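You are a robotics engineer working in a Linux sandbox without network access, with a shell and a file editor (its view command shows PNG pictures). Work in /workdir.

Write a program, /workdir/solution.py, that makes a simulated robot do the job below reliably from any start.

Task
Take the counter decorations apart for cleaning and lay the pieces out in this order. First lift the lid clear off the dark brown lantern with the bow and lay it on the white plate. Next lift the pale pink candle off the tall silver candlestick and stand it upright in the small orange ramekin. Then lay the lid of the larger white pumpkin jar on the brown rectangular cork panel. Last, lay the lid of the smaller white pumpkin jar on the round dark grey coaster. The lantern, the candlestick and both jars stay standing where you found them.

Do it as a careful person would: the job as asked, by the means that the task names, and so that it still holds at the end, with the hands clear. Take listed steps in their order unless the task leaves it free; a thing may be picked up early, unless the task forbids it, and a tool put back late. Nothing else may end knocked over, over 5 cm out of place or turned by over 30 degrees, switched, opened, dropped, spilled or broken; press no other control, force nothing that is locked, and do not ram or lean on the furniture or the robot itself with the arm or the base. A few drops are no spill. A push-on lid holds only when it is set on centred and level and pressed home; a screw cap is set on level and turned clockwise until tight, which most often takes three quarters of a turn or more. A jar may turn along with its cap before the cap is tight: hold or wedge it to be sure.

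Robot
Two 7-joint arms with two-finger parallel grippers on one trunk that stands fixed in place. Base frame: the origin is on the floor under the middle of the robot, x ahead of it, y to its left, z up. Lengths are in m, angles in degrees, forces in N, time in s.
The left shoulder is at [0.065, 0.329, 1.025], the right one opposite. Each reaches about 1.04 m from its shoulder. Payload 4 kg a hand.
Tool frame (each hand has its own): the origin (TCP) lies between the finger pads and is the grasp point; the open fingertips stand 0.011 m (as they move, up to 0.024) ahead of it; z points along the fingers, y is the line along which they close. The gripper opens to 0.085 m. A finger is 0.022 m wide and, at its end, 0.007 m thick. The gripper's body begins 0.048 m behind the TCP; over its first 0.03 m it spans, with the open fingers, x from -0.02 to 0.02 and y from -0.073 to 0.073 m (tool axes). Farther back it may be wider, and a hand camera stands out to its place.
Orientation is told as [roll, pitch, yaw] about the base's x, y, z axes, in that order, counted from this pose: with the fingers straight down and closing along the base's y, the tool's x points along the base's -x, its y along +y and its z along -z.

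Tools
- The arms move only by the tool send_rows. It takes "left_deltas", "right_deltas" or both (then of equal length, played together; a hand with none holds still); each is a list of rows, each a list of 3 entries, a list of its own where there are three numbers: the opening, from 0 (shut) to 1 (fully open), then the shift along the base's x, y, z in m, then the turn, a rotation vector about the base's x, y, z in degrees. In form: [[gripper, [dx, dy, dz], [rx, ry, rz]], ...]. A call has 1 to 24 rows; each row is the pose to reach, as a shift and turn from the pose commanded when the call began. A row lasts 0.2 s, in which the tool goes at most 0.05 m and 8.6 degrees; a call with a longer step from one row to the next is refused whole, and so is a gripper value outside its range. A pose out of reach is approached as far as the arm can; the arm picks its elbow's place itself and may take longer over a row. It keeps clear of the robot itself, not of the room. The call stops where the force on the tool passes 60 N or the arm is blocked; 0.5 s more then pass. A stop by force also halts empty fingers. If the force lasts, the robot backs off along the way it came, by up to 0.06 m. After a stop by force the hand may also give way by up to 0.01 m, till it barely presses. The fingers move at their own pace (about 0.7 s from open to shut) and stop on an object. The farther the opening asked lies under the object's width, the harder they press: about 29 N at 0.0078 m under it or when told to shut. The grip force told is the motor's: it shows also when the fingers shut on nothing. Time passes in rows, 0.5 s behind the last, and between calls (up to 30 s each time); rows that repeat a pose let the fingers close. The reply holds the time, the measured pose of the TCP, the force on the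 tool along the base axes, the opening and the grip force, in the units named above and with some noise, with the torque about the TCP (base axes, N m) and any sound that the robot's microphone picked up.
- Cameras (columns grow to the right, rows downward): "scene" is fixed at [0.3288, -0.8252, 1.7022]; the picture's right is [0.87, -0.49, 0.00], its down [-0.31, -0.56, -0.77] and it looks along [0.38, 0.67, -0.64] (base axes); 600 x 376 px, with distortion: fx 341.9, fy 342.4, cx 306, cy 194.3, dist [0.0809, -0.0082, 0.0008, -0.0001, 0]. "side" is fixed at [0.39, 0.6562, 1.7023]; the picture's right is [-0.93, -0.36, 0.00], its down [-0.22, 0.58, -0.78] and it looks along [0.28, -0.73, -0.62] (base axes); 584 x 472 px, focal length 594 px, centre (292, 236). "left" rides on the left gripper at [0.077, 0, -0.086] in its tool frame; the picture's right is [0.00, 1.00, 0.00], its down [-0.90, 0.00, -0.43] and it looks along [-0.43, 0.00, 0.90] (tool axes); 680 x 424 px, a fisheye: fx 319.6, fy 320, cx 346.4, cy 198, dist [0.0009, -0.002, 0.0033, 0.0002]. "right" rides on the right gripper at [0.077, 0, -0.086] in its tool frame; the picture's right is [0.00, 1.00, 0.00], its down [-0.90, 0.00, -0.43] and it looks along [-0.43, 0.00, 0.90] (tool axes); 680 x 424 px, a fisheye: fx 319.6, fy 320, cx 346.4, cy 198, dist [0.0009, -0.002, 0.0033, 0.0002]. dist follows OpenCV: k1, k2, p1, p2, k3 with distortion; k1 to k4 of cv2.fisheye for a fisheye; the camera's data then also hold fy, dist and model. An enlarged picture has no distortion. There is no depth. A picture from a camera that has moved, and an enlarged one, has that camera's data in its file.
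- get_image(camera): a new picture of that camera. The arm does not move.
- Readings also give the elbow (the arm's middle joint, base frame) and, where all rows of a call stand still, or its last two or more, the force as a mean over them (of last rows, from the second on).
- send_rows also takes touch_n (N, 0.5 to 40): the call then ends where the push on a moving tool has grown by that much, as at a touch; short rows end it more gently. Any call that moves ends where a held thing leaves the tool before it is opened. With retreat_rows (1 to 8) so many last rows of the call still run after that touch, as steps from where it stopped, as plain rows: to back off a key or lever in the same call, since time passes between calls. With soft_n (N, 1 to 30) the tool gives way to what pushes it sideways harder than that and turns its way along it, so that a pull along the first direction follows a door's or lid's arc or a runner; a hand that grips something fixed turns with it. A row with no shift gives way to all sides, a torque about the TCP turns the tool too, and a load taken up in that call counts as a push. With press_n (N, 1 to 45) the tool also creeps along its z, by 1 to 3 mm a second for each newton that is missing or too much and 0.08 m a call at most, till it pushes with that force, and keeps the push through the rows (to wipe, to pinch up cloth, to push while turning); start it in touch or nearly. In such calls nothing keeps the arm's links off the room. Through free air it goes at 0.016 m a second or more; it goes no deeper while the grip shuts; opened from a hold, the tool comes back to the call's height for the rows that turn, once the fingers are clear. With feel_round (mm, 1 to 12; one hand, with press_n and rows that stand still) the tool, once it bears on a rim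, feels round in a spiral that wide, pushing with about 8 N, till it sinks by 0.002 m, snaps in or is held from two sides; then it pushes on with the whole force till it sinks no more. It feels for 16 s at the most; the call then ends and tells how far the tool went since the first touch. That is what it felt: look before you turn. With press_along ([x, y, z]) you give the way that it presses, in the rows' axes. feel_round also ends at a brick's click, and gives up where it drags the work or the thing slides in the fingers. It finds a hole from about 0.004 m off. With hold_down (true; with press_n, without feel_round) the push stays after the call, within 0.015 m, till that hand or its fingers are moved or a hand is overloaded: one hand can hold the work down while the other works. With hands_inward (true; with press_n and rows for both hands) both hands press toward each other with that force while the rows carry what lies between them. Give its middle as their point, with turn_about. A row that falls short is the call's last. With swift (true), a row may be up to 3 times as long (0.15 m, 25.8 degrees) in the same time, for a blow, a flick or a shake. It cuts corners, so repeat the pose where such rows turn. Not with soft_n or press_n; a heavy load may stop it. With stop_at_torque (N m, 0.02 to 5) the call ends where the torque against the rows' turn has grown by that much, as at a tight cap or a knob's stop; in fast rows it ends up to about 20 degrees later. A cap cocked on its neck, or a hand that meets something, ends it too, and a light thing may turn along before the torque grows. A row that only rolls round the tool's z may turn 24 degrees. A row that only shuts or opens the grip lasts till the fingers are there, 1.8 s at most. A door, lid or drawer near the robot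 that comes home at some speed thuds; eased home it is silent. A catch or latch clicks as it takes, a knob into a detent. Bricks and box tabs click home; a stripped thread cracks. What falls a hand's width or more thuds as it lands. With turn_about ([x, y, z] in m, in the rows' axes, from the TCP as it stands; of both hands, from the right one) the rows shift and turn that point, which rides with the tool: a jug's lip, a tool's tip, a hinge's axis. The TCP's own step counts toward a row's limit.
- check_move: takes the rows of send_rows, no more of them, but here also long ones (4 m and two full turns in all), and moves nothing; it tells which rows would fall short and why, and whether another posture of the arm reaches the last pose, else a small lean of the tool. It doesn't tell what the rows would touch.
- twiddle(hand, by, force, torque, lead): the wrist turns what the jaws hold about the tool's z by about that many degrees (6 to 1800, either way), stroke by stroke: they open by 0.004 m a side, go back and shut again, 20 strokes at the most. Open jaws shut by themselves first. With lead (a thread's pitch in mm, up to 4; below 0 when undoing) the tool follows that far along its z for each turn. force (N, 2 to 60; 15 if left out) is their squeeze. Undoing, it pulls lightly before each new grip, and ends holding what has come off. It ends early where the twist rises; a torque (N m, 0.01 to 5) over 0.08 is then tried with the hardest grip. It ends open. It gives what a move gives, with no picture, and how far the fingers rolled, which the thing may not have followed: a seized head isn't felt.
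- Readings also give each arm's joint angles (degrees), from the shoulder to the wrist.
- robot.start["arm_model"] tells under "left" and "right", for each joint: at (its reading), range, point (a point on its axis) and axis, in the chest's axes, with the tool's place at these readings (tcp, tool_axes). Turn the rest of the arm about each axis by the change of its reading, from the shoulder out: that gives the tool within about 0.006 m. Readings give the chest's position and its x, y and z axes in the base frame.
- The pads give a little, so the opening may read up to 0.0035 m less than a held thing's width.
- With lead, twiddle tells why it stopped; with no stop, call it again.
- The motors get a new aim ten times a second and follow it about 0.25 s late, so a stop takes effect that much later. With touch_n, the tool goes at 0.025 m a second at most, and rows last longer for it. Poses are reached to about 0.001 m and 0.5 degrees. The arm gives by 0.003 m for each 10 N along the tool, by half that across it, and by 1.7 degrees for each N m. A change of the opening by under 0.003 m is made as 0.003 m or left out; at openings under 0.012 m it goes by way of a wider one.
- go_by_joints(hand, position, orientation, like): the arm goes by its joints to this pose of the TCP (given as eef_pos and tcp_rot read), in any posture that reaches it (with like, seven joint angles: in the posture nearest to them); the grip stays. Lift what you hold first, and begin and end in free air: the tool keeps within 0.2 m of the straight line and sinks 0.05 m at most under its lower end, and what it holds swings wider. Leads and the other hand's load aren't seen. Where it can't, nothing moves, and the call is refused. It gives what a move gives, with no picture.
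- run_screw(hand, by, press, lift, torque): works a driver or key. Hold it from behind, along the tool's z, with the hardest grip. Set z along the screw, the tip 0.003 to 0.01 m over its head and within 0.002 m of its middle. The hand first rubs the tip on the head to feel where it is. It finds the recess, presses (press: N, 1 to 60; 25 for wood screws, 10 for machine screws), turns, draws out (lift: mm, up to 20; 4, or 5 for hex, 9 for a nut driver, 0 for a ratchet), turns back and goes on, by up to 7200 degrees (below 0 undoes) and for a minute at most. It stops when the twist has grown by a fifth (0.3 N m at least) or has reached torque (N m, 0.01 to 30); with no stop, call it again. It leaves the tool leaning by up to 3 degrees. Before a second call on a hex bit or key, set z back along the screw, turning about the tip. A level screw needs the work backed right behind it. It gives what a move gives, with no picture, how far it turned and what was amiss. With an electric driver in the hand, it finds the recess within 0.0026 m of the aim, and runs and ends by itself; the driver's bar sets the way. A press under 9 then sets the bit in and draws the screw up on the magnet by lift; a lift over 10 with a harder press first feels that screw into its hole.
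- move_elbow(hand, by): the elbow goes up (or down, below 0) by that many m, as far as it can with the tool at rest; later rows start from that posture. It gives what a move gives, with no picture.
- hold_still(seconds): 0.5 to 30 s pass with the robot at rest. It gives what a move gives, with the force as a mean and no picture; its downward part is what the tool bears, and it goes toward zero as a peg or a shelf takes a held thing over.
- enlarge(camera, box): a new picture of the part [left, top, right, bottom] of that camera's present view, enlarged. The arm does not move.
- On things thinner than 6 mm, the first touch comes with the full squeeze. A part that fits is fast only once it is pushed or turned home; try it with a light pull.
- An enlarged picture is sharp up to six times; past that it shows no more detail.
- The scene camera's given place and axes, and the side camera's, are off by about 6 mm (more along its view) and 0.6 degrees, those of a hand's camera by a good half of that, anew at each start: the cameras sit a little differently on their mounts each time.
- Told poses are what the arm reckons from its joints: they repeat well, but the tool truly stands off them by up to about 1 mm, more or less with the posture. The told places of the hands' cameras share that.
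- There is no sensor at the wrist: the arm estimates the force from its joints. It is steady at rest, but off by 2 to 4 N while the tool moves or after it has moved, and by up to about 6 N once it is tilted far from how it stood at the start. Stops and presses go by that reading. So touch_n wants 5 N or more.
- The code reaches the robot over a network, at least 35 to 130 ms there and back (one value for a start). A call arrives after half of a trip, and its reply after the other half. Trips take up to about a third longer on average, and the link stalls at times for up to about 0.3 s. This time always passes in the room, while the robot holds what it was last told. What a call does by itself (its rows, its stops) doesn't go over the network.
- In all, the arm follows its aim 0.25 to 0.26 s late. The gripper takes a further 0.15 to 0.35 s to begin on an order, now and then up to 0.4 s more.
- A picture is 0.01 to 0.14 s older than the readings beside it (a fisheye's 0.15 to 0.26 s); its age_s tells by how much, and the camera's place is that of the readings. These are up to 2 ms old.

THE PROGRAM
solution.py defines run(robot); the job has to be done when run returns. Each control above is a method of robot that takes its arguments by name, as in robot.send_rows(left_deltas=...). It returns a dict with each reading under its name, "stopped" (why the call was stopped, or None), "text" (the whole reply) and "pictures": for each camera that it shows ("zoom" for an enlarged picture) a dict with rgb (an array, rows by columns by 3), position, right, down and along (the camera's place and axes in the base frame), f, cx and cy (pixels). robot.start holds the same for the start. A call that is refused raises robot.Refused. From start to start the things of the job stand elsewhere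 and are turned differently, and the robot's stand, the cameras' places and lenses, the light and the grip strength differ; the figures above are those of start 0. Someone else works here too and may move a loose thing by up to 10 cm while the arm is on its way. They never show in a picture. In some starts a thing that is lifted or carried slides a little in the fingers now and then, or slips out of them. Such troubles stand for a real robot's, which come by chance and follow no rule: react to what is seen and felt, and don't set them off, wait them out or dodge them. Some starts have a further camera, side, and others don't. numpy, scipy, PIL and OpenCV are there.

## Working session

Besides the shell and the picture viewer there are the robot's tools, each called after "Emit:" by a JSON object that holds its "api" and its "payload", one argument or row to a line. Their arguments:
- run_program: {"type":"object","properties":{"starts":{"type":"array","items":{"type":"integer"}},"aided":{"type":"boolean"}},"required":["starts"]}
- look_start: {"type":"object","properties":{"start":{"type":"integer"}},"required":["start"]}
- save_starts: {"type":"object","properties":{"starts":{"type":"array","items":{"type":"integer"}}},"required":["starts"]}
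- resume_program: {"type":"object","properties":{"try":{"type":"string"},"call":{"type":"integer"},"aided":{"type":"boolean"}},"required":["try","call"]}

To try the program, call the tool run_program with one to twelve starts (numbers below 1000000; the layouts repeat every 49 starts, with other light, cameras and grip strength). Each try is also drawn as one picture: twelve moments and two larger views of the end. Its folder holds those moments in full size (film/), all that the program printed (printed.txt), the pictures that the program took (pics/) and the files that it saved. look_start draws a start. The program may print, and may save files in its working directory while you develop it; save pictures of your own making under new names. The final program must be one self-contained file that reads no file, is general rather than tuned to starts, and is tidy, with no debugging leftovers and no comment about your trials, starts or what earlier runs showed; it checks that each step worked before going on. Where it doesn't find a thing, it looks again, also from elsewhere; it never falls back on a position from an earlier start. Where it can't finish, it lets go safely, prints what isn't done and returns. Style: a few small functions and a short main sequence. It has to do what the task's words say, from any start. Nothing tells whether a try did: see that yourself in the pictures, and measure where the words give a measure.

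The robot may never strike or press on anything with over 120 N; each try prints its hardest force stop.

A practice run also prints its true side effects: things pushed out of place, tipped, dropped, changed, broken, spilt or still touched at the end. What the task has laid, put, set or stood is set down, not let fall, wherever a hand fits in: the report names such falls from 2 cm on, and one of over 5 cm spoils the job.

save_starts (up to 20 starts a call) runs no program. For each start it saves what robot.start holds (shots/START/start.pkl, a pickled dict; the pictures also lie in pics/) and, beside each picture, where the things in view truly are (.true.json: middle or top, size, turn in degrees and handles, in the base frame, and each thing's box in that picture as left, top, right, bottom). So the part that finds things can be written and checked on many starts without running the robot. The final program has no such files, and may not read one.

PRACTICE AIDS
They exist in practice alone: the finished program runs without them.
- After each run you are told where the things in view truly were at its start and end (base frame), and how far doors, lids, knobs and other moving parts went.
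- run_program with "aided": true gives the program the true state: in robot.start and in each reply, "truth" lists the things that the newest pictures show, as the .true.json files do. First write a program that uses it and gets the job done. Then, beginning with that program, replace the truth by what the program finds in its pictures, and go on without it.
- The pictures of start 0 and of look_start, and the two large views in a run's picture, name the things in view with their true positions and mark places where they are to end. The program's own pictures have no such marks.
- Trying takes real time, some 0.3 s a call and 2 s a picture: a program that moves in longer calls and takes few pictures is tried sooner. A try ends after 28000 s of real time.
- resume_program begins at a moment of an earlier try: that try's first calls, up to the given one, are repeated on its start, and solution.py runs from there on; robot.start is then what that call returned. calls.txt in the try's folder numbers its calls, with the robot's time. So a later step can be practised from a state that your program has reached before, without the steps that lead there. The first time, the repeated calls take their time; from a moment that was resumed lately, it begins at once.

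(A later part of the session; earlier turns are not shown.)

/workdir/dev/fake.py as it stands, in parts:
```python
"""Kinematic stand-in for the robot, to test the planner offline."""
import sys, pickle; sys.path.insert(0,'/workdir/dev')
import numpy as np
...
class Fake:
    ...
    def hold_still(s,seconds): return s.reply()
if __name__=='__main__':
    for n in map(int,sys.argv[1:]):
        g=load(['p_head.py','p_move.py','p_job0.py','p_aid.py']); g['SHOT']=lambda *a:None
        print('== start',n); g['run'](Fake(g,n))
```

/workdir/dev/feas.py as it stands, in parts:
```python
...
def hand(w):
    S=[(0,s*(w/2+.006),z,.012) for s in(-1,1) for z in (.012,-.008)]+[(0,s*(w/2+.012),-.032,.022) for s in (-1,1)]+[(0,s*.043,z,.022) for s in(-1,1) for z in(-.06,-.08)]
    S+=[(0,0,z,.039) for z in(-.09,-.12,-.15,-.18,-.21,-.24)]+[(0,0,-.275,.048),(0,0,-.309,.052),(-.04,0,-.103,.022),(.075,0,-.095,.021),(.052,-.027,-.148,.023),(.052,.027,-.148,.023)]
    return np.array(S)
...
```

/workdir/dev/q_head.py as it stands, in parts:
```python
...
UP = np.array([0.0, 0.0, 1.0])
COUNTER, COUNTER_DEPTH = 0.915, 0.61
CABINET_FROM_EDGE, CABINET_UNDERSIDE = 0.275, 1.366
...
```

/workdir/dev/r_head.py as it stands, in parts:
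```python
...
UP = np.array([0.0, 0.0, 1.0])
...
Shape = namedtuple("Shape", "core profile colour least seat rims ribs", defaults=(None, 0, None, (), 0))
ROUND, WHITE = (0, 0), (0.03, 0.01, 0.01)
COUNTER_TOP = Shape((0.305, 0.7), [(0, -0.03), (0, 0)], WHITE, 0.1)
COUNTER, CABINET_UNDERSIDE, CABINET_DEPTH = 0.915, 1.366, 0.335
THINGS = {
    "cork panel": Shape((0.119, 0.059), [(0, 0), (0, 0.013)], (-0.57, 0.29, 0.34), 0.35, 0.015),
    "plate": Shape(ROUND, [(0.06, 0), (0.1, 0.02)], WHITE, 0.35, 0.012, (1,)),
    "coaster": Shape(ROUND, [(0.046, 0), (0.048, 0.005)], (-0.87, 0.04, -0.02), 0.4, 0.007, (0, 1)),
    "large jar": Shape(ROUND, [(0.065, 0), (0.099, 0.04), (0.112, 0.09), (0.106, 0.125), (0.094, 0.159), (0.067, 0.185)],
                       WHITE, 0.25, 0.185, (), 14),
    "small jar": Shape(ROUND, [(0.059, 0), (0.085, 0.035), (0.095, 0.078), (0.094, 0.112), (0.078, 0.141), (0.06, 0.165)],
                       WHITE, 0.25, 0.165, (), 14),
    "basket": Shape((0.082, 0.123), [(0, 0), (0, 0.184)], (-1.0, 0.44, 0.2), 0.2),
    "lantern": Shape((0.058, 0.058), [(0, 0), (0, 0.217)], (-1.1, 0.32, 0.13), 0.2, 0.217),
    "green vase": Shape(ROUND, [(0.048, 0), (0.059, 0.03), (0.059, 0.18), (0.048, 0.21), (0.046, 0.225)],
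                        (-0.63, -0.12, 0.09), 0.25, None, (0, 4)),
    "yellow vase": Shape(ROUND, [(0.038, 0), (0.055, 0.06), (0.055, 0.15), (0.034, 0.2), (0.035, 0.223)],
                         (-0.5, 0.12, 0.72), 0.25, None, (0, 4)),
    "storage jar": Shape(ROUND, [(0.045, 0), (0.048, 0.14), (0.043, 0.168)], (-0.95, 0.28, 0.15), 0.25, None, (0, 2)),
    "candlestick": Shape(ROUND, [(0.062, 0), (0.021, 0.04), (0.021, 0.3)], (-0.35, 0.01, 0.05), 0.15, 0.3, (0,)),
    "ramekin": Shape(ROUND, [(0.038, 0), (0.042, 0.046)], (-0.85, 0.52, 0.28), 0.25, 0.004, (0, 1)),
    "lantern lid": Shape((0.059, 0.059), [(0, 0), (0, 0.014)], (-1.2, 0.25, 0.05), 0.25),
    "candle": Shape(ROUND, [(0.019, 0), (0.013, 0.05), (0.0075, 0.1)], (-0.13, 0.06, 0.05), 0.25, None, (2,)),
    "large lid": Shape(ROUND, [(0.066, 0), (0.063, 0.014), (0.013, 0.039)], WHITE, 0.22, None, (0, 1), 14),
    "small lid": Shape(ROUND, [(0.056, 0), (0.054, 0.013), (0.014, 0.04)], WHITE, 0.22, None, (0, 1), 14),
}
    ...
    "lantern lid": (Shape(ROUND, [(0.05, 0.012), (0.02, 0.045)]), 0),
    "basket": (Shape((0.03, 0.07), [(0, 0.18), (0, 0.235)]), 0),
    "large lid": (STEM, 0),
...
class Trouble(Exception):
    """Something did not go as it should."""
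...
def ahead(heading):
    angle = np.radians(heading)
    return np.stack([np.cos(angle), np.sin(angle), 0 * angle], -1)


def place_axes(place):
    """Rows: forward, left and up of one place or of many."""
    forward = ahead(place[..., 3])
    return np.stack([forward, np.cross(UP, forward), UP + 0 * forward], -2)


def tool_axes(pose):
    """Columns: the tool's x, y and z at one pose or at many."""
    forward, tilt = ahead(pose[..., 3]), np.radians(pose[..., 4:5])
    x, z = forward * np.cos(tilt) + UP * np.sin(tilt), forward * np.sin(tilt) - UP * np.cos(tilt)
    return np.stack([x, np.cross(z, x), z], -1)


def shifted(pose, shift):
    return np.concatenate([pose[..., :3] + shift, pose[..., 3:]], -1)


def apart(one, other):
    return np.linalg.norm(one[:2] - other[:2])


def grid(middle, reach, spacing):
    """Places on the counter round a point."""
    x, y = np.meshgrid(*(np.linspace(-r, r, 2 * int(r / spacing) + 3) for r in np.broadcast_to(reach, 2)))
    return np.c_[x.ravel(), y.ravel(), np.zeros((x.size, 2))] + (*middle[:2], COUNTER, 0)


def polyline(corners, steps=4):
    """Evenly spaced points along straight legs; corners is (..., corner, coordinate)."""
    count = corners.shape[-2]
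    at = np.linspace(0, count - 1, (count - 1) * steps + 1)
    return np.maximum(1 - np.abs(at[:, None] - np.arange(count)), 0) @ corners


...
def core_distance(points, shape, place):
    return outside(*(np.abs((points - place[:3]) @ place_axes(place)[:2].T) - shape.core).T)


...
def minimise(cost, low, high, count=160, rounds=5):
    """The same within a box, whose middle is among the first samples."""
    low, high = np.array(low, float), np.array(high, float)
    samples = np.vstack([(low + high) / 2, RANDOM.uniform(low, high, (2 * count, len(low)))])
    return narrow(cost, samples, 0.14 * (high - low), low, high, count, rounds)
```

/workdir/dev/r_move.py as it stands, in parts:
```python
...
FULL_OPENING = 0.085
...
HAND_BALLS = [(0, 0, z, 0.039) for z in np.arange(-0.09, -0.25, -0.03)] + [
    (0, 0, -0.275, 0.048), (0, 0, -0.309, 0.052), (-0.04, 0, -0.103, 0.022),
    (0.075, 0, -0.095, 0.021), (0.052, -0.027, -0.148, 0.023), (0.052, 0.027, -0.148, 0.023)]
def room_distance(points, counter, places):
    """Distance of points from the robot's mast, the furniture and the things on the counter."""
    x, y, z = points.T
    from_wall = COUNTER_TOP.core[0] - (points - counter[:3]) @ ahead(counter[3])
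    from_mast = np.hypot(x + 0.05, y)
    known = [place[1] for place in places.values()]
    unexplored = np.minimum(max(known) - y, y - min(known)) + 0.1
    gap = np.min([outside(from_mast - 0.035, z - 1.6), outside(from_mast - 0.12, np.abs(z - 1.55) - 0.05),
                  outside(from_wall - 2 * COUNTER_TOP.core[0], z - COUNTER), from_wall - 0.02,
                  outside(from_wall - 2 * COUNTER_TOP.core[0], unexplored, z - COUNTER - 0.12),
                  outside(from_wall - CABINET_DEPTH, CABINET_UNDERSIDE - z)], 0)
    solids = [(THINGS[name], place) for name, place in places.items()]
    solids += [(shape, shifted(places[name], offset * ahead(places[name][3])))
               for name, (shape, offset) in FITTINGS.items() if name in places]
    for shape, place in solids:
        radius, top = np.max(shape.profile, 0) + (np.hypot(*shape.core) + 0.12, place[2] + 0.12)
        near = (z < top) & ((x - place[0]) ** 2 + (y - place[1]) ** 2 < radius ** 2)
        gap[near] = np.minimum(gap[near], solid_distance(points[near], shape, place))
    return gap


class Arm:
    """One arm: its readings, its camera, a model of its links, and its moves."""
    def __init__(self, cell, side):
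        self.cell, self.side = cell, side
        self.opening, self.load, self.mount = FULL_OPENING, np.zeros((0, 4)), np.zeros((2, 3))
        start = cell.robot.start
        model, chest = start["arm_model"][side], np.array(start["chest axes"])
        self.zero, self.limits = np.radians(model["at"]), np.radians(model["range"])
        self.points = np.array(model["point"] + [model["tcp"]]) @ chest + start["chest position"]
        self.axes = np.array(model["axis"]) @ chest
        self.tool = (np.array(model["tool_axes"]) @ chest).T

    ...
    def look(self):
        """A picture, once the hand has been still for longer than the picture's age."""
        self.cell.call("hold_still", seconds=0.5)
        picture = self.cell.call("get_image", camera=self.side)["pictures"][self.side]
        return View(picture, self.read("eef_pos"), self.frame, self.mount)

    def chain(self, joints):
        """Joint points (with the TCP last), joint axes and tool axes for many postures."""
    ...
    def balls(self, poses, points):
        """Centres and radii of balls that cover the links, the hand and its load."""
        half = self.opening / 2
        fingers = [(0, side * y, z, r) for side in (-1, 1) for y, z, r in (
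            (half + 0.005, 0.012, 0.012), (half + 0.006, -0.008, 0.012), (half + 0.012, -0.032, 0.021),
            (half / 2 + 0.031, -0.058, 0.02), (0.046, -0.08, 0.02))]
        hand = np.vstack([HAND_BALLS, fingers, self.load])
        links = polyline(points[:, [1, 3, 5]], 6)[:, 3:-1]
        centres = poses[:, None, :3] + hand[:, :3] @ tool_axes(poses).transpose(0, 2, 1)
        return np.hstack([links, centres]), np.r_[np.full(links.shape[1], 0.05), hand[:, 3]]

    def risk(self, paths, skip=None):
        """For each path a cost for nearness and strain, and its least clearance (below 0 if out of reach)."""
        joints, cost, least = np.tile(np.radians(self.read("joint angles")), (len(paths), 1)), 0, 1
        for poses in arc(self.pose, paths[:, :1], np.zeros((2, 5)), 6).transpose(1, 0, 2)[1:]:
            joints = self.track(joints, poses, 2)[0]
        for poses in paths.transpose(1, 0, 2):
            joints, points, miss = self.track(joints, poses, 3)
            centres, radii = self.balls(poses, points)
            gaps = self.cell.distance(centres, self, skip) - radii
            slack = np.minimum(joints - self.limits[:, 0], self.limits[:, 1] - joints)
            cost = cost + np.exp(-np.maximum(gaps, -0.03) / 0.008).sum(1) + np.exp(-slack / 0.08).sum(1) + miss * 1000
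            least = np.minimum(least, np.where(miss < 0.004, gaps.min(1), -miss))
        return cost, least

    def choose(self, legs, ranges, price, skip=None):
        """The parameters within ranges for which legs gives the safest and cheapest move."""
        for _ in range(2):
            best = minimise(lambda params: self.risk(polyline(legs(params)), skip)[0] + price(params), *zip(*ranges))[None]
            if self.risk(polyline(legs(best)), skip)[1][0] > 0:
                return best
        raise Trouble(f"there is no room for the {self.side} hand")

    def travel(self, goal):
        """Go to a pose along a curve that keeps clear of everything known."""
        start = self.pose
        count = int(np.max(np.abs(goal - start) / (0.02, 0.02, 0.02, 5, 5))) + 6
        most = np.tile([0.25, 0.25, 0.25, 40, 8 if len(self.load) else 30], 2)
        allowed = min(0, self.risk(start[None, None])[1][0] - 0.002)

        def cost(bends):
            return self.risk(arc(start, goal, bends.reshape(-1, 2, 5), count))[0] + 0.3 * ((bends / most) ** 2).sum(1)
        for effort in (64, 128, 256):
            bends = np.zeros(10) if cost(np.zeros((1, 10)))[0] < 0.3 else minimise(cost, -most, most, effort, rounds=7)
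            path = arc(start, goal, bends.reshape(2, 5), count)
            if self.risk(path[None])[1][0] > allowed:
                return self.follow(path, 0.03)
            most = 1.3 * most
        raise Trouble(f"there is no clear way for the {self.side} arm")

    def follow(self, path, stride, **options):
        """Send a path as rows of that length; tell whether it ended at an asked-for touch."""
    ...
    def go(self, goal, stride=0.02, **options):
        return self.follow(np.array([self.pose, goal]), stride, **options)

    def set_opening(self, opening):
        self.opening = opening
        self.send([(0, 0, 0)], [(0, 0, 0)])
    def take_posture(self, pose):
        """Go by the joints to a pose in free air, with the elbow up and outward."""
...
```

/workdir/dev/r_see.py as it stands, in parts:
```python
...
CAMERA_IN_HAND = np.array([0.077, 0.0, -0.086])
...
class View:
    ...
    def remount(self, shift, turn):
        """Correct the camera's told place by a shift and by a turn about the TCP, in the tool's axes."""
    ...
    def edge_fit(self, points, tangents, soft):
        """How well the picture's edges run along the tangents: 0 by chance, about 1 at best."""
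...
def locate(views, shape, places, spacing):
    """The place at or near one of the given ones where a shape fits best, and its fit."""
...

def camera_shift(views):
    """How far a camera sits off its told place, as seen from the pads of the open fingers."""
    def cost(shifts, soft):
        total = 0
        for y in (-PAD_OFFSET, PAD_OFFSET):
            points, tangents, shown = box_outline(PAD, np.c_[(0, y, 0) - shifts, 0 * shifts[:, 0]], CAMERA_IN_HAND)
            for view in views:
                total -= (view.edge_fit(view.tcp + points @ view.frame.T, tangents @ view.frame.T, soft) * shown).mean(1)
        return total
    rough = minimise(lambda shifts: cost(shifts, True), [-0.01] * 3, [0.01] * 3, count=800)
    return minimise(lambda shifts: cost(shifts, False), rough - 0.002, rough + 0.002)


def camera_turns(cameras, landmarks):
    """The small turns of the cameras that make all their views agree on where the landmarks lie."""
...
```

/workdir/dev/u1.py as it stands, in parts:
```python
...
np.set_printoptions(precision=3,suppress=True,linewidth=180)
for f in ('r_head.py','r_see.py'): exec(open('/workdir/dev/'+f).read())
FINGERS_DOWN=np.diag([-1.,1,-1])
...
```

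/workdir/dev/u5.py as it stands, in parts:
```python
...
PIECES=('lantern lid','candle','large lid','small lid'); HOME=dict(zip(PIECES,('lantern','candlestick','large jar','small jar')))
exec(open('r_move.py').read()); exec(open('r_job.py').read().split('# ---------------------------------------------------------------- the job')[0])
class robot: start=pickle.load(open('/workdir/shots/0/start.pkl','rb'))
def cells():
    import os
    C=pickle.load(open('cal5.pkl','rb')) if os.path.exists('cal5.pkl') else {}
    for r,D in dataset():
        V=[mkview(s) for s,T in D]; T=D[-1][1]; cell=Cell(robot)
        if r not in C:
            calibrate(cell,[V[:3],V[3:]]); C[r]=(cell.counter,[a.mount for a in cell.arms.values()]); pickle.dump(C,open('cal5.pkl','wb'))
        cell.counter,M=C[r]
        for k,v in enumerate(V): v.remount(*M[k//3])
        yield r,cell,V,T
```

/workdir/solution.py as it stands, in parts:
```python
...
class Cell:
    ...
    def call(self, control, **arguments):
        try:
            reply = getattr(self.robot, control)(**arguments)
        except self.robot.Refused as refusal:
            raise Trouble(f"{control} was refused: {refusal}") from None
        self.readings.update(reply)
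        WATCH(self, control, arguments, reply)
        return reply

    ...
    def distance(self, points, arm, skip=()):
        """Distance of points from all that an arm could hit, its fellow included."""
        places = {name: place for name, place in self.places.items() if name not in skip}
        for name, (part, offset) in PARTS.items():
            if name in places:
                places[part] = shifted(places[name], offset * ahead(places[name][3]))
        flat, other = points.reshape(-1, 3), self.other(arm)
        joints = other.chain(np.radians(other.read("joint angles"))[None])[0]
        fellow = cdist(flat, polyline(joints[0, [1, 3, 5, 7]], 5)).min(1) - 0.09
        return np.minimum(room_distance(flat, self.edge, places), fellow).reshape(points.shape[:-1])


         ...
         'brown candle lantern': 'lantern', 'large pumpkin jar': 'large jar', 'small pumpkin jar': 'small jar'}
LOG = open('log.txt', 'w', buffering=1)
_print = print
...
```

```bash
cd /workdir/dev; python3 - <<'E'
import re
s=open('r_head.py').read()
s=s.replace('''COUNTER_TOP = Shape((0.305, 0.7), [(0, -0.03), (0, 0)], WHITE, 0.1)
COUNTER, CABINET_UNDERSIDE, CABINET_DEPTH = 0.915, 1.366, 0.335
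''','''COUNTER, COUNTER_DEPTH, COUNTER_THICKNESS = 0.915, 0.61, 0.04
CABINET_UNDERSIDE, CABINET_DEPTH = 1.366, 0.335
''')
s=s.replace('''Shape(ROUND, [(0.062, 0), (0.021, 0.04), (0.021, 0.3)], (-0.35, 0.01, 0.05), 0.15, 0.3, (0,))''','''Shape(ROUND, [(0.062, 0), (0.061, 0.004), (0.015, 0.035)], (-0.55, 0.04, 0.13), 0.42, 0.3, (0,))''')
s=s.replace('''    "basket": (Shape((0.03''','''    "candlestick": (Shape(ROUND, [(0.021, 0), (0.021, 0.3)]), 0),
    "basket": (Shape((0.03''')
for a,b in (('0.34), 0.35, 0.015','0.34), 0.45, 0.015'),('WHITE, 0.35, 0.012','WHITE, 0.45, 0.012'),('-0.02), 0.4, 0.007','-0.02), 0.55, 0.007'),('WHITE, 0.25, 0.185','WHITE, 0.42, 0.185'),('WHITE, 0.25, 0.165','WHITE, 0.42, 0.165'),
  ('0.44, 0.2), 0.2)','0.44, 0.2), 0.28)'),('0.13), 0.2, 0.217','0.13), 0.22, 0.217'),('0.15), 0.25, None, (0, 2)','0.15), 0.28, None, (0, 2)'),('0.28), 0.25, 0.004','0.28), 0.19, 0.004'),('0.25, 0.05), 0.25)','0.25, 0.05), 0.18)'),('WHITE, 0.22, None','WHITE, 0.16, None')):
    assert a in s,a; s=s.replace(a,b)
open('r_head.py','w').write(s)
s=open('r_see.py').read()
s=s.replace('''def camera_shift(views):''','''def counter_middle(views):
    """The place of the counter's middle, from the line under its front edge."""
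    def cost(places):
        forward, left, _ = place_axes(places[:, None]).transpose(2, 0, 1, 3)
        edge = places[:, None, :3] - COUNTER_DEPTH / 2 * forward - COUNTER_THICKNESS * UP
        return -sum(view.edge_fit(edge + np.linspace(-0.7, 0.7, 40)[:, None] * left, left, True).mean(1) for view in views)
    return minimise(cost, (0.6, 0, COUNTER, -15), (1.1, 0, COUNTER, 15), count=800)


def camera_shift(views):''')
open('r_see.py','w').write(s)
s=open('r_move.py').read()
s=s.replace('from_wall = COUNTER_TOP.core[0] - ','from_wall = COUNTER_DEPTH / 2 - ').replace('2 * COUNTER_TOP.core[0]','COUNTER_DEPTH')
s=s.replace('''        self.opening, self.load, self.mount = FULL_OPENING, np.zeros((0, 4)), np.zeros((2, 3))
''','''        self.opening, self.mount, self.hold = FULL_OPENING, np.zeros((2, 3)), None
''')
s=s.replace('''        hand = np.vstack([HAND_BALLS, fingers, self.load])
''','''        hand = np.vstack(HAND_BALLS + fingers + (list(self.hold.balls) if self.hold else []))
''').replace('8 if len(self.load) else 30','8 if self.hold else 30')
open('r_move.py','w').write(s)
E
cat > r_job.py <<'E'
# ---------------------------------------------------------------- knowing where things are

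MIRROR = {"left": np.array([1, 1, 1, 1, 1]), "right": np.array([1, -1, 1, -1, 1])}
REST = np.array([0.3, 0.33, 1.3, 0, 60])
SURVEY = np.array([[0.33, 0.32, 1.45, -10, 54], [0.3, 0.52, 1.3, -12, 62], [0.32, 0.08, 1.28, -6, 64]])
WHOLE_COUNTER = (0.35, 0.85)
LANDMARKS = ("cork panel", "plate", "coaster")
PIECES = ("lantern lid", "candle", "large lid", "small lid")


class Cell:
    """The robot with its newest readings, and where things were last seen."""

    def __init__(self, robot):
        self.robot, self.readings = robot, dict(robot.start)
        self.counter, self.places = None, {}
        self.arms = {side: Arm(self, side) for side in MIRROR}

    def call(self, control, **arguments):
        try:
            reply = getattr(self.robot, control)(**arguments)
        except self.robot.Refused as refusal:
            raise Trouble(f"{control} was refused: {refusal}") from None
        self.readings.update(reply)
        return reply

    def other(self, arm):
        return self.arms["left" if arm.side == "right" else "right"]

    def distance(self, points, arm, skip=None):
        """Distance of points from all that an arm could hit, its fellow included."""
        flat, other = points.reshape(-1, 3), self.other(arm)
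        joints = other.chain(np.radians(other.read("joint angles"))[None])[0]
        fellow = cdist(flat, polyline(joints[0, [1, 3, 5, 7]], 5)).min(1) - 0.09
        places = {name: place for name, place in self.places.items() if name != skip}
        return np.minimum(room_distance(flat, self.counter, places), fellow).reshape(points.shape[:-1])

    def room_for(self, name, places):
        """Those places where a thing could stand; a piece is raised on to the seat that is there."""
        free = np.abs((places - self.counter)[:, :3] @ ahead(self.counter[3])) < COUNTER_DEPTH / 2
        for other, place in self.places.items():
            shape = THINGS[other]
            over = core_distance(places[:, :3], shape, place) <= np.max(shape.profile, 0)[0]
            if name in PIECES and shape.seat:
                places[over, 2] = COUNTER + shape.seat
            elif other != name and (name in PIECES or other not in PIECES):
                free &= ~over
        return places[free]

    def find(self, name, views, around, reach):
        """Look for a thing round a point; note its place and say so if the views show it."""
        spacing = 0.016 * min(np.linalg.norm(view.eye - around[:3]) for view in views)
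        places = self.room_for(name, grid(around, reach, spacing))
        place, quality = locate(views, THINGS[name], places, spacing) if len(places) else (None, 0)
        if quality > THINGS[name].least:
            self.places[name] = place
        return quality > THINGS[name].least

    def confirm(self, name, view):
        """Say whether a close view shows a thing where it is thought to be, and refine its place."""
        shape, before, spread = THINGS[name], self.places[name], np.array([0.012, 0.012, 0, 12])
        self.places[name] = minimise(lambda at: ((at - before)[:, :2] ** 2).sum(1) / 0.03 ** 2 - view.fit(shape, at),
                                     before - spread, before + spread, count=320)
        return view.fit(shape, self.places[name][None])[0] > shape.least


def calibrate(cell, cameras):
    """Learn how the cameras sit on their mounts, and where the counter is."""
    views = sum(cameras, [])
    for arm, own in zip(cell.arms.values(), cameras):
        arm.mount[0] = camera_shift(own)
        for view in own:
            view.remount(*arm.mount)
    cell.counter = counter_middle(views)
    seen = [name for name in LANDMARKS if cell.find(name, views, cell.counter, WHOLE_COUNTER)]
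    turns = camera_turns(cameras, [(THINGS[name], cell.places[name]) for name in seen])
    for arm, own, turn in zip(cell.arms.values(), cameras, turns):
        arm.mount[1] = turn
        for view in own:
            view.remount(*arm.mount)
    cell.counter = counter_middle(views)


def survey(cell, steps):
    """Look over the whole counter from six sides, and for the pieces still to be moved on their homes."""
    cameras = []
    for arm in cell.arms.values():
        arm.set_opening(FULL_OPENING)
        cameras.append([])
        for pose in SURVEY * MIRROR[arm.side]:
            arm.go(pose, 0.045)
            cameras[-1].append(arm.look())
        arm.go(REST * MIRROR[arm.side], 0.045)
    if cell.counter is None:
        calibrate(cell, cameras)
    views = sum(cameras, [])
    for name in THINGS:
        if name not in PIECES and not (name in cell.places and cell.find(name, views, cell.places[name], 0.11)):
            cell.find(name, views, cell.counter, WHOLE_COUNTER)
    for step in steps:
        if step.home in cell.places:
            cell.find(step.piece, views, cell.places[step.home], 0.015)


def look_at(arm, point, headings=(-100, 100)):
    """A picture of a point from nearby, along a clear line of sight."""
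    def legs(params):
        heading, elevation, distance = params.T
        pose = np.c_[np.tile(point, (len(params), 1)), heading, 104 - elevation]
        sight = tool_axes(np.c_[pose[:, :4], 90 - elevation])[..., 2]
        return shifted(pose, -distance[:, None] * sight - tool_axes(pose) @ CAMERA_IN_HAND)[:, None]

    def price(params):
        pose = legs(params)[:, 0]
        camera = pose[:, :3] + tool_axes(pose) @ CAMERA_IN_HAND
        gaps = arm.cell.distance(point + np.linspace(0.2, 0.9, 12)[:, None] * (camera[:, None] - point), arm)
        return np.exp(-gaps / 0.02).sum(1) + params[:, 2]
    arm.travel(legs(arm.choose(legs, [headings, (35, 75), (0.28, 0.5)], price))[0, 0])
    return arm.look()


def rest(arm):
    pose = REST * MIRROR[arm.side]
    if arm.cell.counter is not None:
        arm.travel(pose)
    arm.take_posture(pose)


# ---------------------------------------------------------------- the job

# tilts: of the hand in the grip. corner: where the pads' lowest corner grips, beyond the piece's
# axis and above its foot. width: of a full grip. lean, play: how far the piece may be set down
# aslant and off centre, to make room for the hand.
Step = namedtuple("Step", "piece home target side tilts corner width lean play")
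STEPS = [
    Step("lantern lid", "lantern", "plate", "left", (24, 34), (0, 0.036), 0.043, 1, 0.002),
    Step("candle", "candlestick", "ramekin", "right", (76, 90), (0.0225, 0.051), 0.025, 10, 0.008),
    Step("large lid", "large jar", "cork panel", "right", (55, 70), (0.011, 0.039), 0.022, 1, 0.01),
    Step("small lid", "small jar", "coaster", "right", (50, 70), (0.011, 0.039), 0.022, 1, 0.002),
]
# A piece in the hand: its foot and the balls that cover it, in the tool's axes, and the way it was taken.
Hold = namedtuple("Hold", "step foot balls way")
PAD_CORNER = (-0.011, 0, 0.023)
ATTEMPTS = 6


def take_hold(cell, step, arm, way):
    """Shut the fingers; from now on the piece is a part of the hand."""
    arm.set_opening(0)
    shape, place, out = THINGS[step.piece], cell.places.pop(step.piece), ahead(np.arange(0, 360, 22.5))
    rim = shape.profile[0][0] * out + np.clip(1.5 * shape.core[0] * out, -shape.core[0], shape.core[0])
    foot = place[:3] - arm.read("eef_pos")
    centres = np.vstack([(0, 0, 0), rim @ place_axes(place)]) + foot + 0.012 * UP
    arm.hold = Hold(step, foot @ arm.frame, np.c_[centres @ arm.frame, np.full(len(centres), 0.004)], way)


def check_grip(arm, give=0.012):
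    if not -give < arm.read("width") - arm.hold.step.width < 0.006:
        raise Trouble(f"the {arm.hold.step.piece} does not sit well in the fingers")


def pick(cell, step, arm):
    """Grip a piece and lift it clear."""
    def legs(params):
        place = cell.places[step.piece]
        pose = np.c_[np.tile(place[:3], (len(params), 1)), params]
        grip = shifted(pose, step.corner[0] * ahead(pose[:, 3]) + step.corner[1] * UP - tool_axes(pose) @ PAD_CORNER)
        back = 0.07 * UP if step.tilts[1] < 45 else 0.02 * UP - 0.09 * tool_axes(grip)[..., 2]
        off_bow = 0.016 * ahead(cell.counter[3]) * (step.home == "lantern")
        return np.stack([shifted(grip, back), grip, shifted(grip, 0.04 * UP + off_bow)], 1)
    arm.set_opening(min(step.width + 0.035, 0.06))
    params = arm.choose(legs, [(-70, 70), step.tilts], lambda params: (params[:, 0] / 60) ** 2, step.piece)
    arm.travel(legs(params)[0, 0])
    if not cell.confirm(step.piece, arm.look()):
        raise Trouble(f"the {step.piece} is not where it was")
    entry, grip, lifted = legs(params)[0]
    arm.follow(np.array([arm.pose, entry, grip]), 0.012)
    take_hold(cell, step, arm, (entry, lifted, grip))
    check_grip(arm, 0.004)
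    arm.go(lifted, 0.005)
    check_grip(arm, 0.004)


def set_down(arm, *way):
    """Lower the piece until it touches, let go and leave by the way."""
    *leave, down = way
    arm.go(shifted(down, 0.012 * UP))
    if not arm.go(shifted(down, -0.012 * UP), 0.0012, touch_n=5):
        raise Trouble(f"the {arm.hold.step.piece} found nothing to rest on")
    arm.set_opening(arm.hold.step.width + 0.018)
    arm.hold = None
    arm.follow(np.array([arm.pose, *leave[::-1]]), 0.015)


def has_moved(cell, name, view):
    before = cell.places[name]
    return cell.find(name, [view], before, 0.11) and apart(before, cell.places[name]) > 0.012


def put(cell, step, arm):
    """Carry the piece to its target and set it down; give up if the other hand sees the target move."""
    target, watcher = THINGS[step.target], cell.other(arm)

    def legs(params):
        heading, lean, dx, dy, slope = params.T
        pose = np.c_[cell.places[step.target][:3] + np.c_[dx, dy, 0 * dx + target.seat], heading, arm.hold.way[-1][4] + lean]
        down = shifted(pose, -tool_axes(pose) @ arm.hold.foot)
        hover = shifted(down, (target.profile[-1][1] + 0.02) * UP)
        return np.stack([shifted(hover, -0.13 * tool_axes(np.c_[pose[:, :4], slope])[..., 2]), hover, down], 1)
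    most = np.array([90, step.lean, step.play, step.play, 80])
    params = arm.choose(legs, zip(most * (-1, -1, -1, -1, 0), most), lambda params: ((params / most) ** 2).sum(1), step.target)
    arm.travel(legs(params)[0, 0])
    check_grip(arm)
    if has_moved(cell, step.target, look_at(watcher, cell.places[step.target][:3] + (target.seat + 0.03) * UP)):
        return False
    entry, hover, down = legs(params)[0]
    arm.go(hover)
    check_grip(arm)
    if has_moved(cell, step.target, watcher.look()):
        arm.go(entry)
        return False
    set_down(arm, entry, hover, down)
    return True


def is_done(cell, step):
    return step.piece in cell.places and apart(cell.places[step.piece], cell.places[step.target]) < 0.025


def carry_out(cell, step):
    arm = cell.arms[step.side]
    for name in step.piece, step.target:
        if name not in cell.places:
            raise Trouble(f"the {name} is not to be seen")
    pick(cell, step, arm)
    while not put(cell, step, arm):
        rest(cell.other(arm))
    cell.find(step.piece, [hand.look() for hand in cell.arms.values()], cell.places[step.target], 0.04)
    if not is_done(cell, step):
        raise Trouble(f"the {step.piece} is not seen on the {step.target}")


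def withdraw(cell):
    """Put back what a hand still holds, and bring both hands to rest."""
    for arm in sorted(cell.arms.values(), key=lambda arm: (bool(arm.hold), arm.pose[0])):
        if arm.hold:
            cell.call("hold_still", seconds=1)
        if arm.hold and arm.read("width") > 0.008:
            arm.travel(arm.hold.way[1])
            set_down(arm, arm.hold.way[0], arm.hold.way[2])
        arm.hold = None
        rest(arm)


def run(robot):
    cell, steps = Cell(robot), list(STEPS)
    for _ in range(ATTEMPTS):
        try:
            withdraw(cell)
            survey(cell, steps)
            while steps:
                carry_out(cell, steps[0])
                steps.pop(0)
                withdraw(cell)
            return
        except Trouble as trouble:
            print(f"Trouble: {trouble}.")
    for step in steps:
        print(f"Not done: the {step.piece} is not on the {step.target}.")
E
cat > r_aid.py <<'E'


# ---- development aids
import pickle, time
np.set_printoptions(precision=4, suppress=True, linewidth=200)
NAMES = {'lantern lid': 'lantern lid', 'side plate': 'plate', 'mauve cone candle': 'candle', 'orange ramekin': 'ramekin', 'large pumpkin jar lid': 'large lid',
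         'small pumpkin jar lid': 'small lid', 'blistered cork panel': 'cork panel', 'slate coaster': 'coaster', 'silver candlestick': 'candlestick',
         'brown candle lantern': 'lantern', 'large pumpkin jar': 'large jar', 'small pumpkin jar': 'small jar'}
LOG = open('log.txt', 'w', buffering=1)
_print = print
def log(*a): _print('%3d %4.0f' % (STATE['n'], time.process_time()), *a, file=LOG)
def print(*a): _print(*a); log('PRINT', *a)
TRUE, STATE = {}, {'n': 0, 'shots': 0}
def note_truth(reply):
    for t in reply.get('truth', []):
        n = NAMES.get(t['name'])
        if n:
            TRUE[n] = np.r_[t['centre'][:2], t['foot_top_z'][0], t['yaw'] + (90 if 'lantern' in n else 0), t['tilt'], t['centre'][2]]
            if n == 'lantern': TRUE[n][:2] += 0.008 * ahead(TRUE[n][3])[:2]
def wrap(owner, name):
    def deco(f):
        old = getattr(owner, name) if owner else globals()[name]
        new = lambda *a, **k: f(old, *a, **k)
        setattr(owner, name, new) if owner else globals().__setitem__(name, new)
    return deco
@wrap(Cell, 'call')
def _(old, cell, control, **arguments):
    if not TRUE: note_truth(cell.robot.start)
    reply = old(cell, control, **arguments)
    STATE['n'] += 1
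    was = dict(TRUE); note_truth(reply)
    for a in cell.arms.values():
        if a.hold and a.hold.step.piece in TRUE:
            n = a.hold.step.piece; held = STATE.get('held')
            rel = (np.r_[TRUE[n][:2], TRUE[n][5]] - a.read('eef_pos')) @ a.frame
            if held is None or np.abs(rel - held).max() > 0.0025:
                log('  HOLD', n, rel, 'tilt', TRUE[n][4], 'w', a.read('width'), 'tcp', a.pose); STATE['held'] = rel
            was.pop(n, None)
    for n in was:
        if np.abs(was[n][:3] - TRUE[n][:3]).max() > 0.0025:
            log('  MOVED', control, n, was[n], '->', TRUE[n], 'L', cell.arms['left'].pose, 'R', cell.arms['right'].pose)
    extra = [l for l in reply['text'].split('\n') if any(k in l for k in ('sound', 'heard', 'left the', 'thud', 'slip'))]
    if extra: log('  SOUND', extra)
    if reply.get('stopped'): log('  stopped', str(reply['stopped'])[:80])
    return reply
@wrap(Arm, 'look')
def _(old, arm):
    view = old(arm); STATE['shots'] += 1; view.n = STATE['shots']
    if hasattr(view, 'picture'):
        pic = dict(view.picture); pic['png'] = cv2.imencode('.png', pic.pop('rgb'))[1]
        pickle.dump(dict(cam=arm.side, n=STATE['n'], pic=pic, true=dict(TRUE), mount=arm.mount.copy(), places=dict(arm.cell.places), counter=arm.cell.counter,
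                         read={k: v for k, v in arm.cell.readings.items() if k.startswith(('left_', 'right_'))}), open('shot_%02d.pkl' % view.n, 'wb'))
    return view
@wrap(None, 'locate')
def _(old, *a):
    STATE['loc'] = old(*a); return STATE['loc']
def err(name, p): return ((p[:3] - TRUE[name][:3]) * 1e3).round(1) if name in TRUE else p.round(3)
@wrap(Cell, 'find')
def _(old, cell, name, views, around, reach):
    STATE['loc'] = (np.zeros(4), 0); ok = old(cell, name, views, around, reach); p, q = STATE['loc']
    log('find', name, [v.n for v in views], 'reach', reach, 'ok' if ok else 'NO', 'q %.2f' % q, 'err', err(name, p)); return ok
@wrap(Cell, 'confirm')
def _(old, cell, name, view):
    ok = old(cell, name, view); p = cell.places[name]
    log('confirm', name, view.n, 'ok' if ok else 'NO', 'q %.2f' % view.fit(THINGS[name], p[None])[0], 'err', err(name, p)); return ok
@wrap(Arm, 'choose')
def _(old, arm, legs, ranges, price, skip=None):
    best = old(arm, legs, ranges, price, skip)
    log('choose', arm.side, skip, best[0].round(3), 'gap %.3f' % arm.risk(polyline(legs(best)), skip)[1][0]); return best
@wrap(Arm, 'follow')
def _(old, arm, path, stride, **options):
    if stride == 0.03: log('travel', arm.side, path[-1].round(3), 'gap %.3f' % arm.risk(path[None])[1][0])
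    r = old(arm, path, stride, **options)
    if options: log('touch', r, 'dz %.1f' % ((arm.pose[2] - path[-1][2] - 0.012) * 1e3), 'w', arm.read('width'))
    return r
E
cat > mk.sh <<'E'
#!/bin/bash
cd /workdir/dev
python3 - "$@" <<'P'
import sys
s='\n\n'.join(open(f).read().rstrip('\n')+'\n' for f in ('r_head.py','r_see.py','r_move.py','r_job.py'))
open('clean.py','w').write(s)
open('/workdir/solution.py','w').write(s+''.join(open(f).read() for f in sys.argv[1:]))
P
E
chmod +x mk.sh; ./mk.sh r_aid.py; wc clean.py
cat > fake2.py <<'E'
import sys,time; sys.path.insert(0,'/workdir/dev')
from fake import *
class V:
    def fit(s,shape,at): return np.ones(len(at))
def make(n,move=None):
    g={}; exec(open('/workdir/dev/clean.py').read(),g)
    g['Arm'].look=lambda arm:V()
    def find(cell,name,views,around,reach):
        T=g['TRUE']
        if name in T: cell.places[name]=T[name][:4].copy()
        return name in T
    def calibrate(cell,cams):
        T=g['TRUE']; L=T['lantern lid'][:2].copy(); cell.counter=np.r_[L[0]+.165,0,.915,0]
        for n,o in {'green vase': (.35, .03), 'storage jar': (.19, .205), 'yellow vase': (.31, -.73), 'basket': (.01, -.84), 'large jar': (.26, -.33), 'small jar': (.23, -.545), 'lantern': (0, 0), 'candlestick': (0, .17)}.items():
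            T.setdefault(n,np.r_[L+o,.915,0,0,0])
    g['Cell'].find=find; g['calibrate']=calibrate
    exec(open('/workdir/dev/r_aid.py').read().replace("open('log.txt'","open('flog_%d.txt'"%n),g)
    return g,Fake(g,n,move)
if __name__=='__main__':
    for n in map(int,sys.argv[1:]):
        t=time.time(); g,r=make(n); g['run'](r)
        gaps=[float(l.split('gap')[1]) for l in open('flog_%d.txt'%n) if 'gap' in l]
        print('== start',n,'%.0fs'%(time.time()-t),sorted(gaps)[:5],flush=True)
E
python3 fake2.py 0; cat flog_0.txt | grep -v find
```

```text
  742  4740 38208 clean.py
== start 0 27s [0.012, 0.013, 0.015, 0.02, 0.023]
 13    1 choose left lantern lid [-1.616 27.076] gap 0.028
 13    2 travel left [ 0.669  0.15   1.263 -1.616 27.076] gap 0.048
 14    2 confirm lantern lid 7 ok q 1.00 err [0. 0. 0.]
 17    2   HOLD lantern lid [-0.0174  0.      0.0355] tilt 0.0 w 0.0417 tcp [ 0.6853  0.15    1.2335 -1.6156 27.0757]
 17    2 choose left plate [-5.924 -0.036 -0.    -0.     5.268] gap 0.020
 17    3 travel left [ 0.637 -0.069  1.158 -5.924 27.039] gap 0.013
 18    3 choose right None [73.476 35.     0.353] gap 0.060
 18    4 travel right [ 0.583 -0.297  1.057 73.476 69.   ] gap 0.060
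 22    4   stopped touch
 22    4 touch True dz 0.6 w 0.0417
 24    4 travel right [ 0.3  -0.33  1.3   0.   60.  ] gap 0.060
 26    5 travel left [ 0.3   0.33  1.3   0.   60.  ] gap 0.052
 29    6 choose right candle [28.127 78.575] gap 0.047
 29    6 travel right [ 0.594  0.279  1.319 28.127 78.575] gap 0.057
 30    6 confirm candle 12 ok q 1.00 err [0. 0. 0.]
 33    6   HOLD candle [-0.0164 -0.      0.0011] tilt 0.0 w 0.023 tcp [ 0.6719  0.321   1.3213 28.1268 78.5749]
 33    7 choose right ramekin [58.376 -1.258 -0.001 -0.    17.243] gap 0.012
 33    8 travel right [ 0.863  0.157  1.175 58.376 77.317] gap 0.044
 34    8 choose left None [-52.562  54.489   0.5  ] gap 0.032
 34    8 travel left [  0.715   0.405   1.242 -52.562  49.511] gap 0.025
 38    8   stopped touch
 38    8 touch True dz 0.6 w 0.023
 40    9 travel left [ 0.3   0.33  1.3   0.   60.  ] gap 0.025
 42   11 travel right [ 0.3  -0.33  1.3   0.   60.  ] gap 0.050
 46   11 choose right large lid [ 4.742 69.11 ] gap 0.038
 46   12 travel right [ 0.84  -0.187  1.21   4.742 69.11 ] gap 0.038
 47   12 confirm large lid 17 ok q 1.00 err [0. 0. 0.]
 50   12   HOLD large lid [-0.0224  0.      0.0156] tilt 0.0 w 0.023 tcp [ 0.9235 -0.1805  1.1975  4.7419 69.1095]
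 50   12 choose right cork panel [-20.674   0.05    0.     -0.      5.149] gap 0.023
 50   13 travel right [  0.643  -0.278   1.15  -20.674  69.159] gap 0.032
 51   14 choose left None [-66.128  35.      0.323] gap 0.039
 51   15 travel left [  0.574  -0.09    1.043 -66.128  69.   ] gap 0.039
 55   15   stopped touch
 55   15 touch True dz 0.6 w 0.023
 57   16 travel left [ 0.3   0.33  1.3   0.   60.  ] gap 0.039
 59   18 travel right [ 0.3  -0.33  1.3   0.   60.  ] gap 0.081
 62   18 choose right small lid [-6.372 66.644] gap 0.041
 62   20 travel right [ 0.812 -0.385  1.194 -6.372 66.644] gap 0.061
 63   20 confirm small lid 22 ok q 1.00 err [0. 0. 0.]
 66   21 choose right coaster [14.996 -0.023  0.    -0.    19.875] gap 0.015
 66   22 travel right [ 0.535 -0.495  1.127 14.996 66.621] gap 0.034
 67   22 choose left None [-82.609  35.      0.318] gap 0.046
 67   24 travel left [  0.556  -0.276   1.032 -82.609  69.   ] gap 0.046
 72   24   stopped touch
 72   24 touch True dz 0.6 w 0.023
 74   25 travel right [ 0.3  -0.33  1.3   0.   60.  ] gap 0.061
 76   27 travel left [ 0.3   0.33  1.3   0.   60.  ] gap 0.046
```

```bash
cd /workdir/dev; (OMP_NUM_THREADS=1 nohup python3 fake2.py $(seq 1 35) > fake_all.txt 2>&1 &) ; echo started
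```

```text
started
```

Emit:
{"api": "run_program", "payload": {
  "starts": [0],
  "aided": true
}}

```text
start 0: the program ran to its end; ended at 359 s after 164 calls; force stops 0; side effects: none; picture: runs/023_start0/film.png
truly, at the start (base frame, m): lantern lid middle [0.67, 0.15, 1.154], turned -90.0 degrees; side plate middle [0.65, -0.07, 0.925], turned -90.0 degrees; mauve cone candle middle [0.67, 0.32, 1.265], turned -90.0 degrees; orange ramekin middle [0.882, 0.187, 0.938], turned 70.0 degrees; large pumpkin jar lid middle [0.93, -0.18, 1.131], turned -90.0 degrees; blistered cork panel middle [0.66, -0.284, 0.922], turned -176.0 degrees; small pumpkin jar lid middle [0.9, -0.395, 1.111], turned -90.0 degrees; slate coaster middle [0.583, -0.482, 0.918], turned 87.0 degrees; silver candlestick middle [0.67, 0.32, 1.065], turned -90.0 degrees; brown candle lantern middle [0.662, 0.15, 1.057], turned -90.0 degrees; home catalogue middle [0.668, 0.593, 0.991], turned -96.0 degrees; home catalogue middle [0.669, 0.574, 0.952], turned -86.0 degrees; home catalogue middle [0.68, 0.583, 0.979], turned -90.0 degrees; home catalogue middle [0.682, 0.576, 0.967], turned -89.0 degrees; home catalogue middle [0.674, 0.581, 0.937], turned -86.0 degrees; home catalogue middle [0.67, 0.586, 0.923], turned -95.0 degrees
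truly, at the end (base frame, m): lantern lid middle [0.648, -0.069, 0.952], turned -95.0 degrees; side plate middle [0.65, -0.07, 0.925], turned -90.0 degrees; mauve cone candle middle [0.884, 0.188, 0.969], turned -57.0 degrees; orange ramekin middle [0.882, 0.187, 0.938], turned 70.0 degrees; large pumpkin jar lid middle [0.662, -0.282, 0.961], turned -123.0 degrees; blistered cork panel middle [0.66, -0.284, 0.922], turned -176.0 degrees; small pumpkin jar lid middle [0.585, -0.478, 0.953], turned -62.0 degrees; slate coaster middle [0.583, -0.481, 0.918], turned 87.0 degrees
truly, parts that move: baking cabinet top drawer slides from 0 (shut) to 420 (open) mm: 0 at the start, 0 to 0 on the way, 0 at the end; sewing basket lid turns from 0 (shut) to 100 (open) degrees: -0 at the start, -0 to -0 on the way, -0 at the end; china cupboard right door turns from 0 (shut) to 100 (open) degrees: 0 at the start, 0 to 0 on the way, 0 at the end
Trouble: the right arm fell short: stopped in row 8 (right hand): the held thing left the tool; the commanded pose is now the measured one.
```

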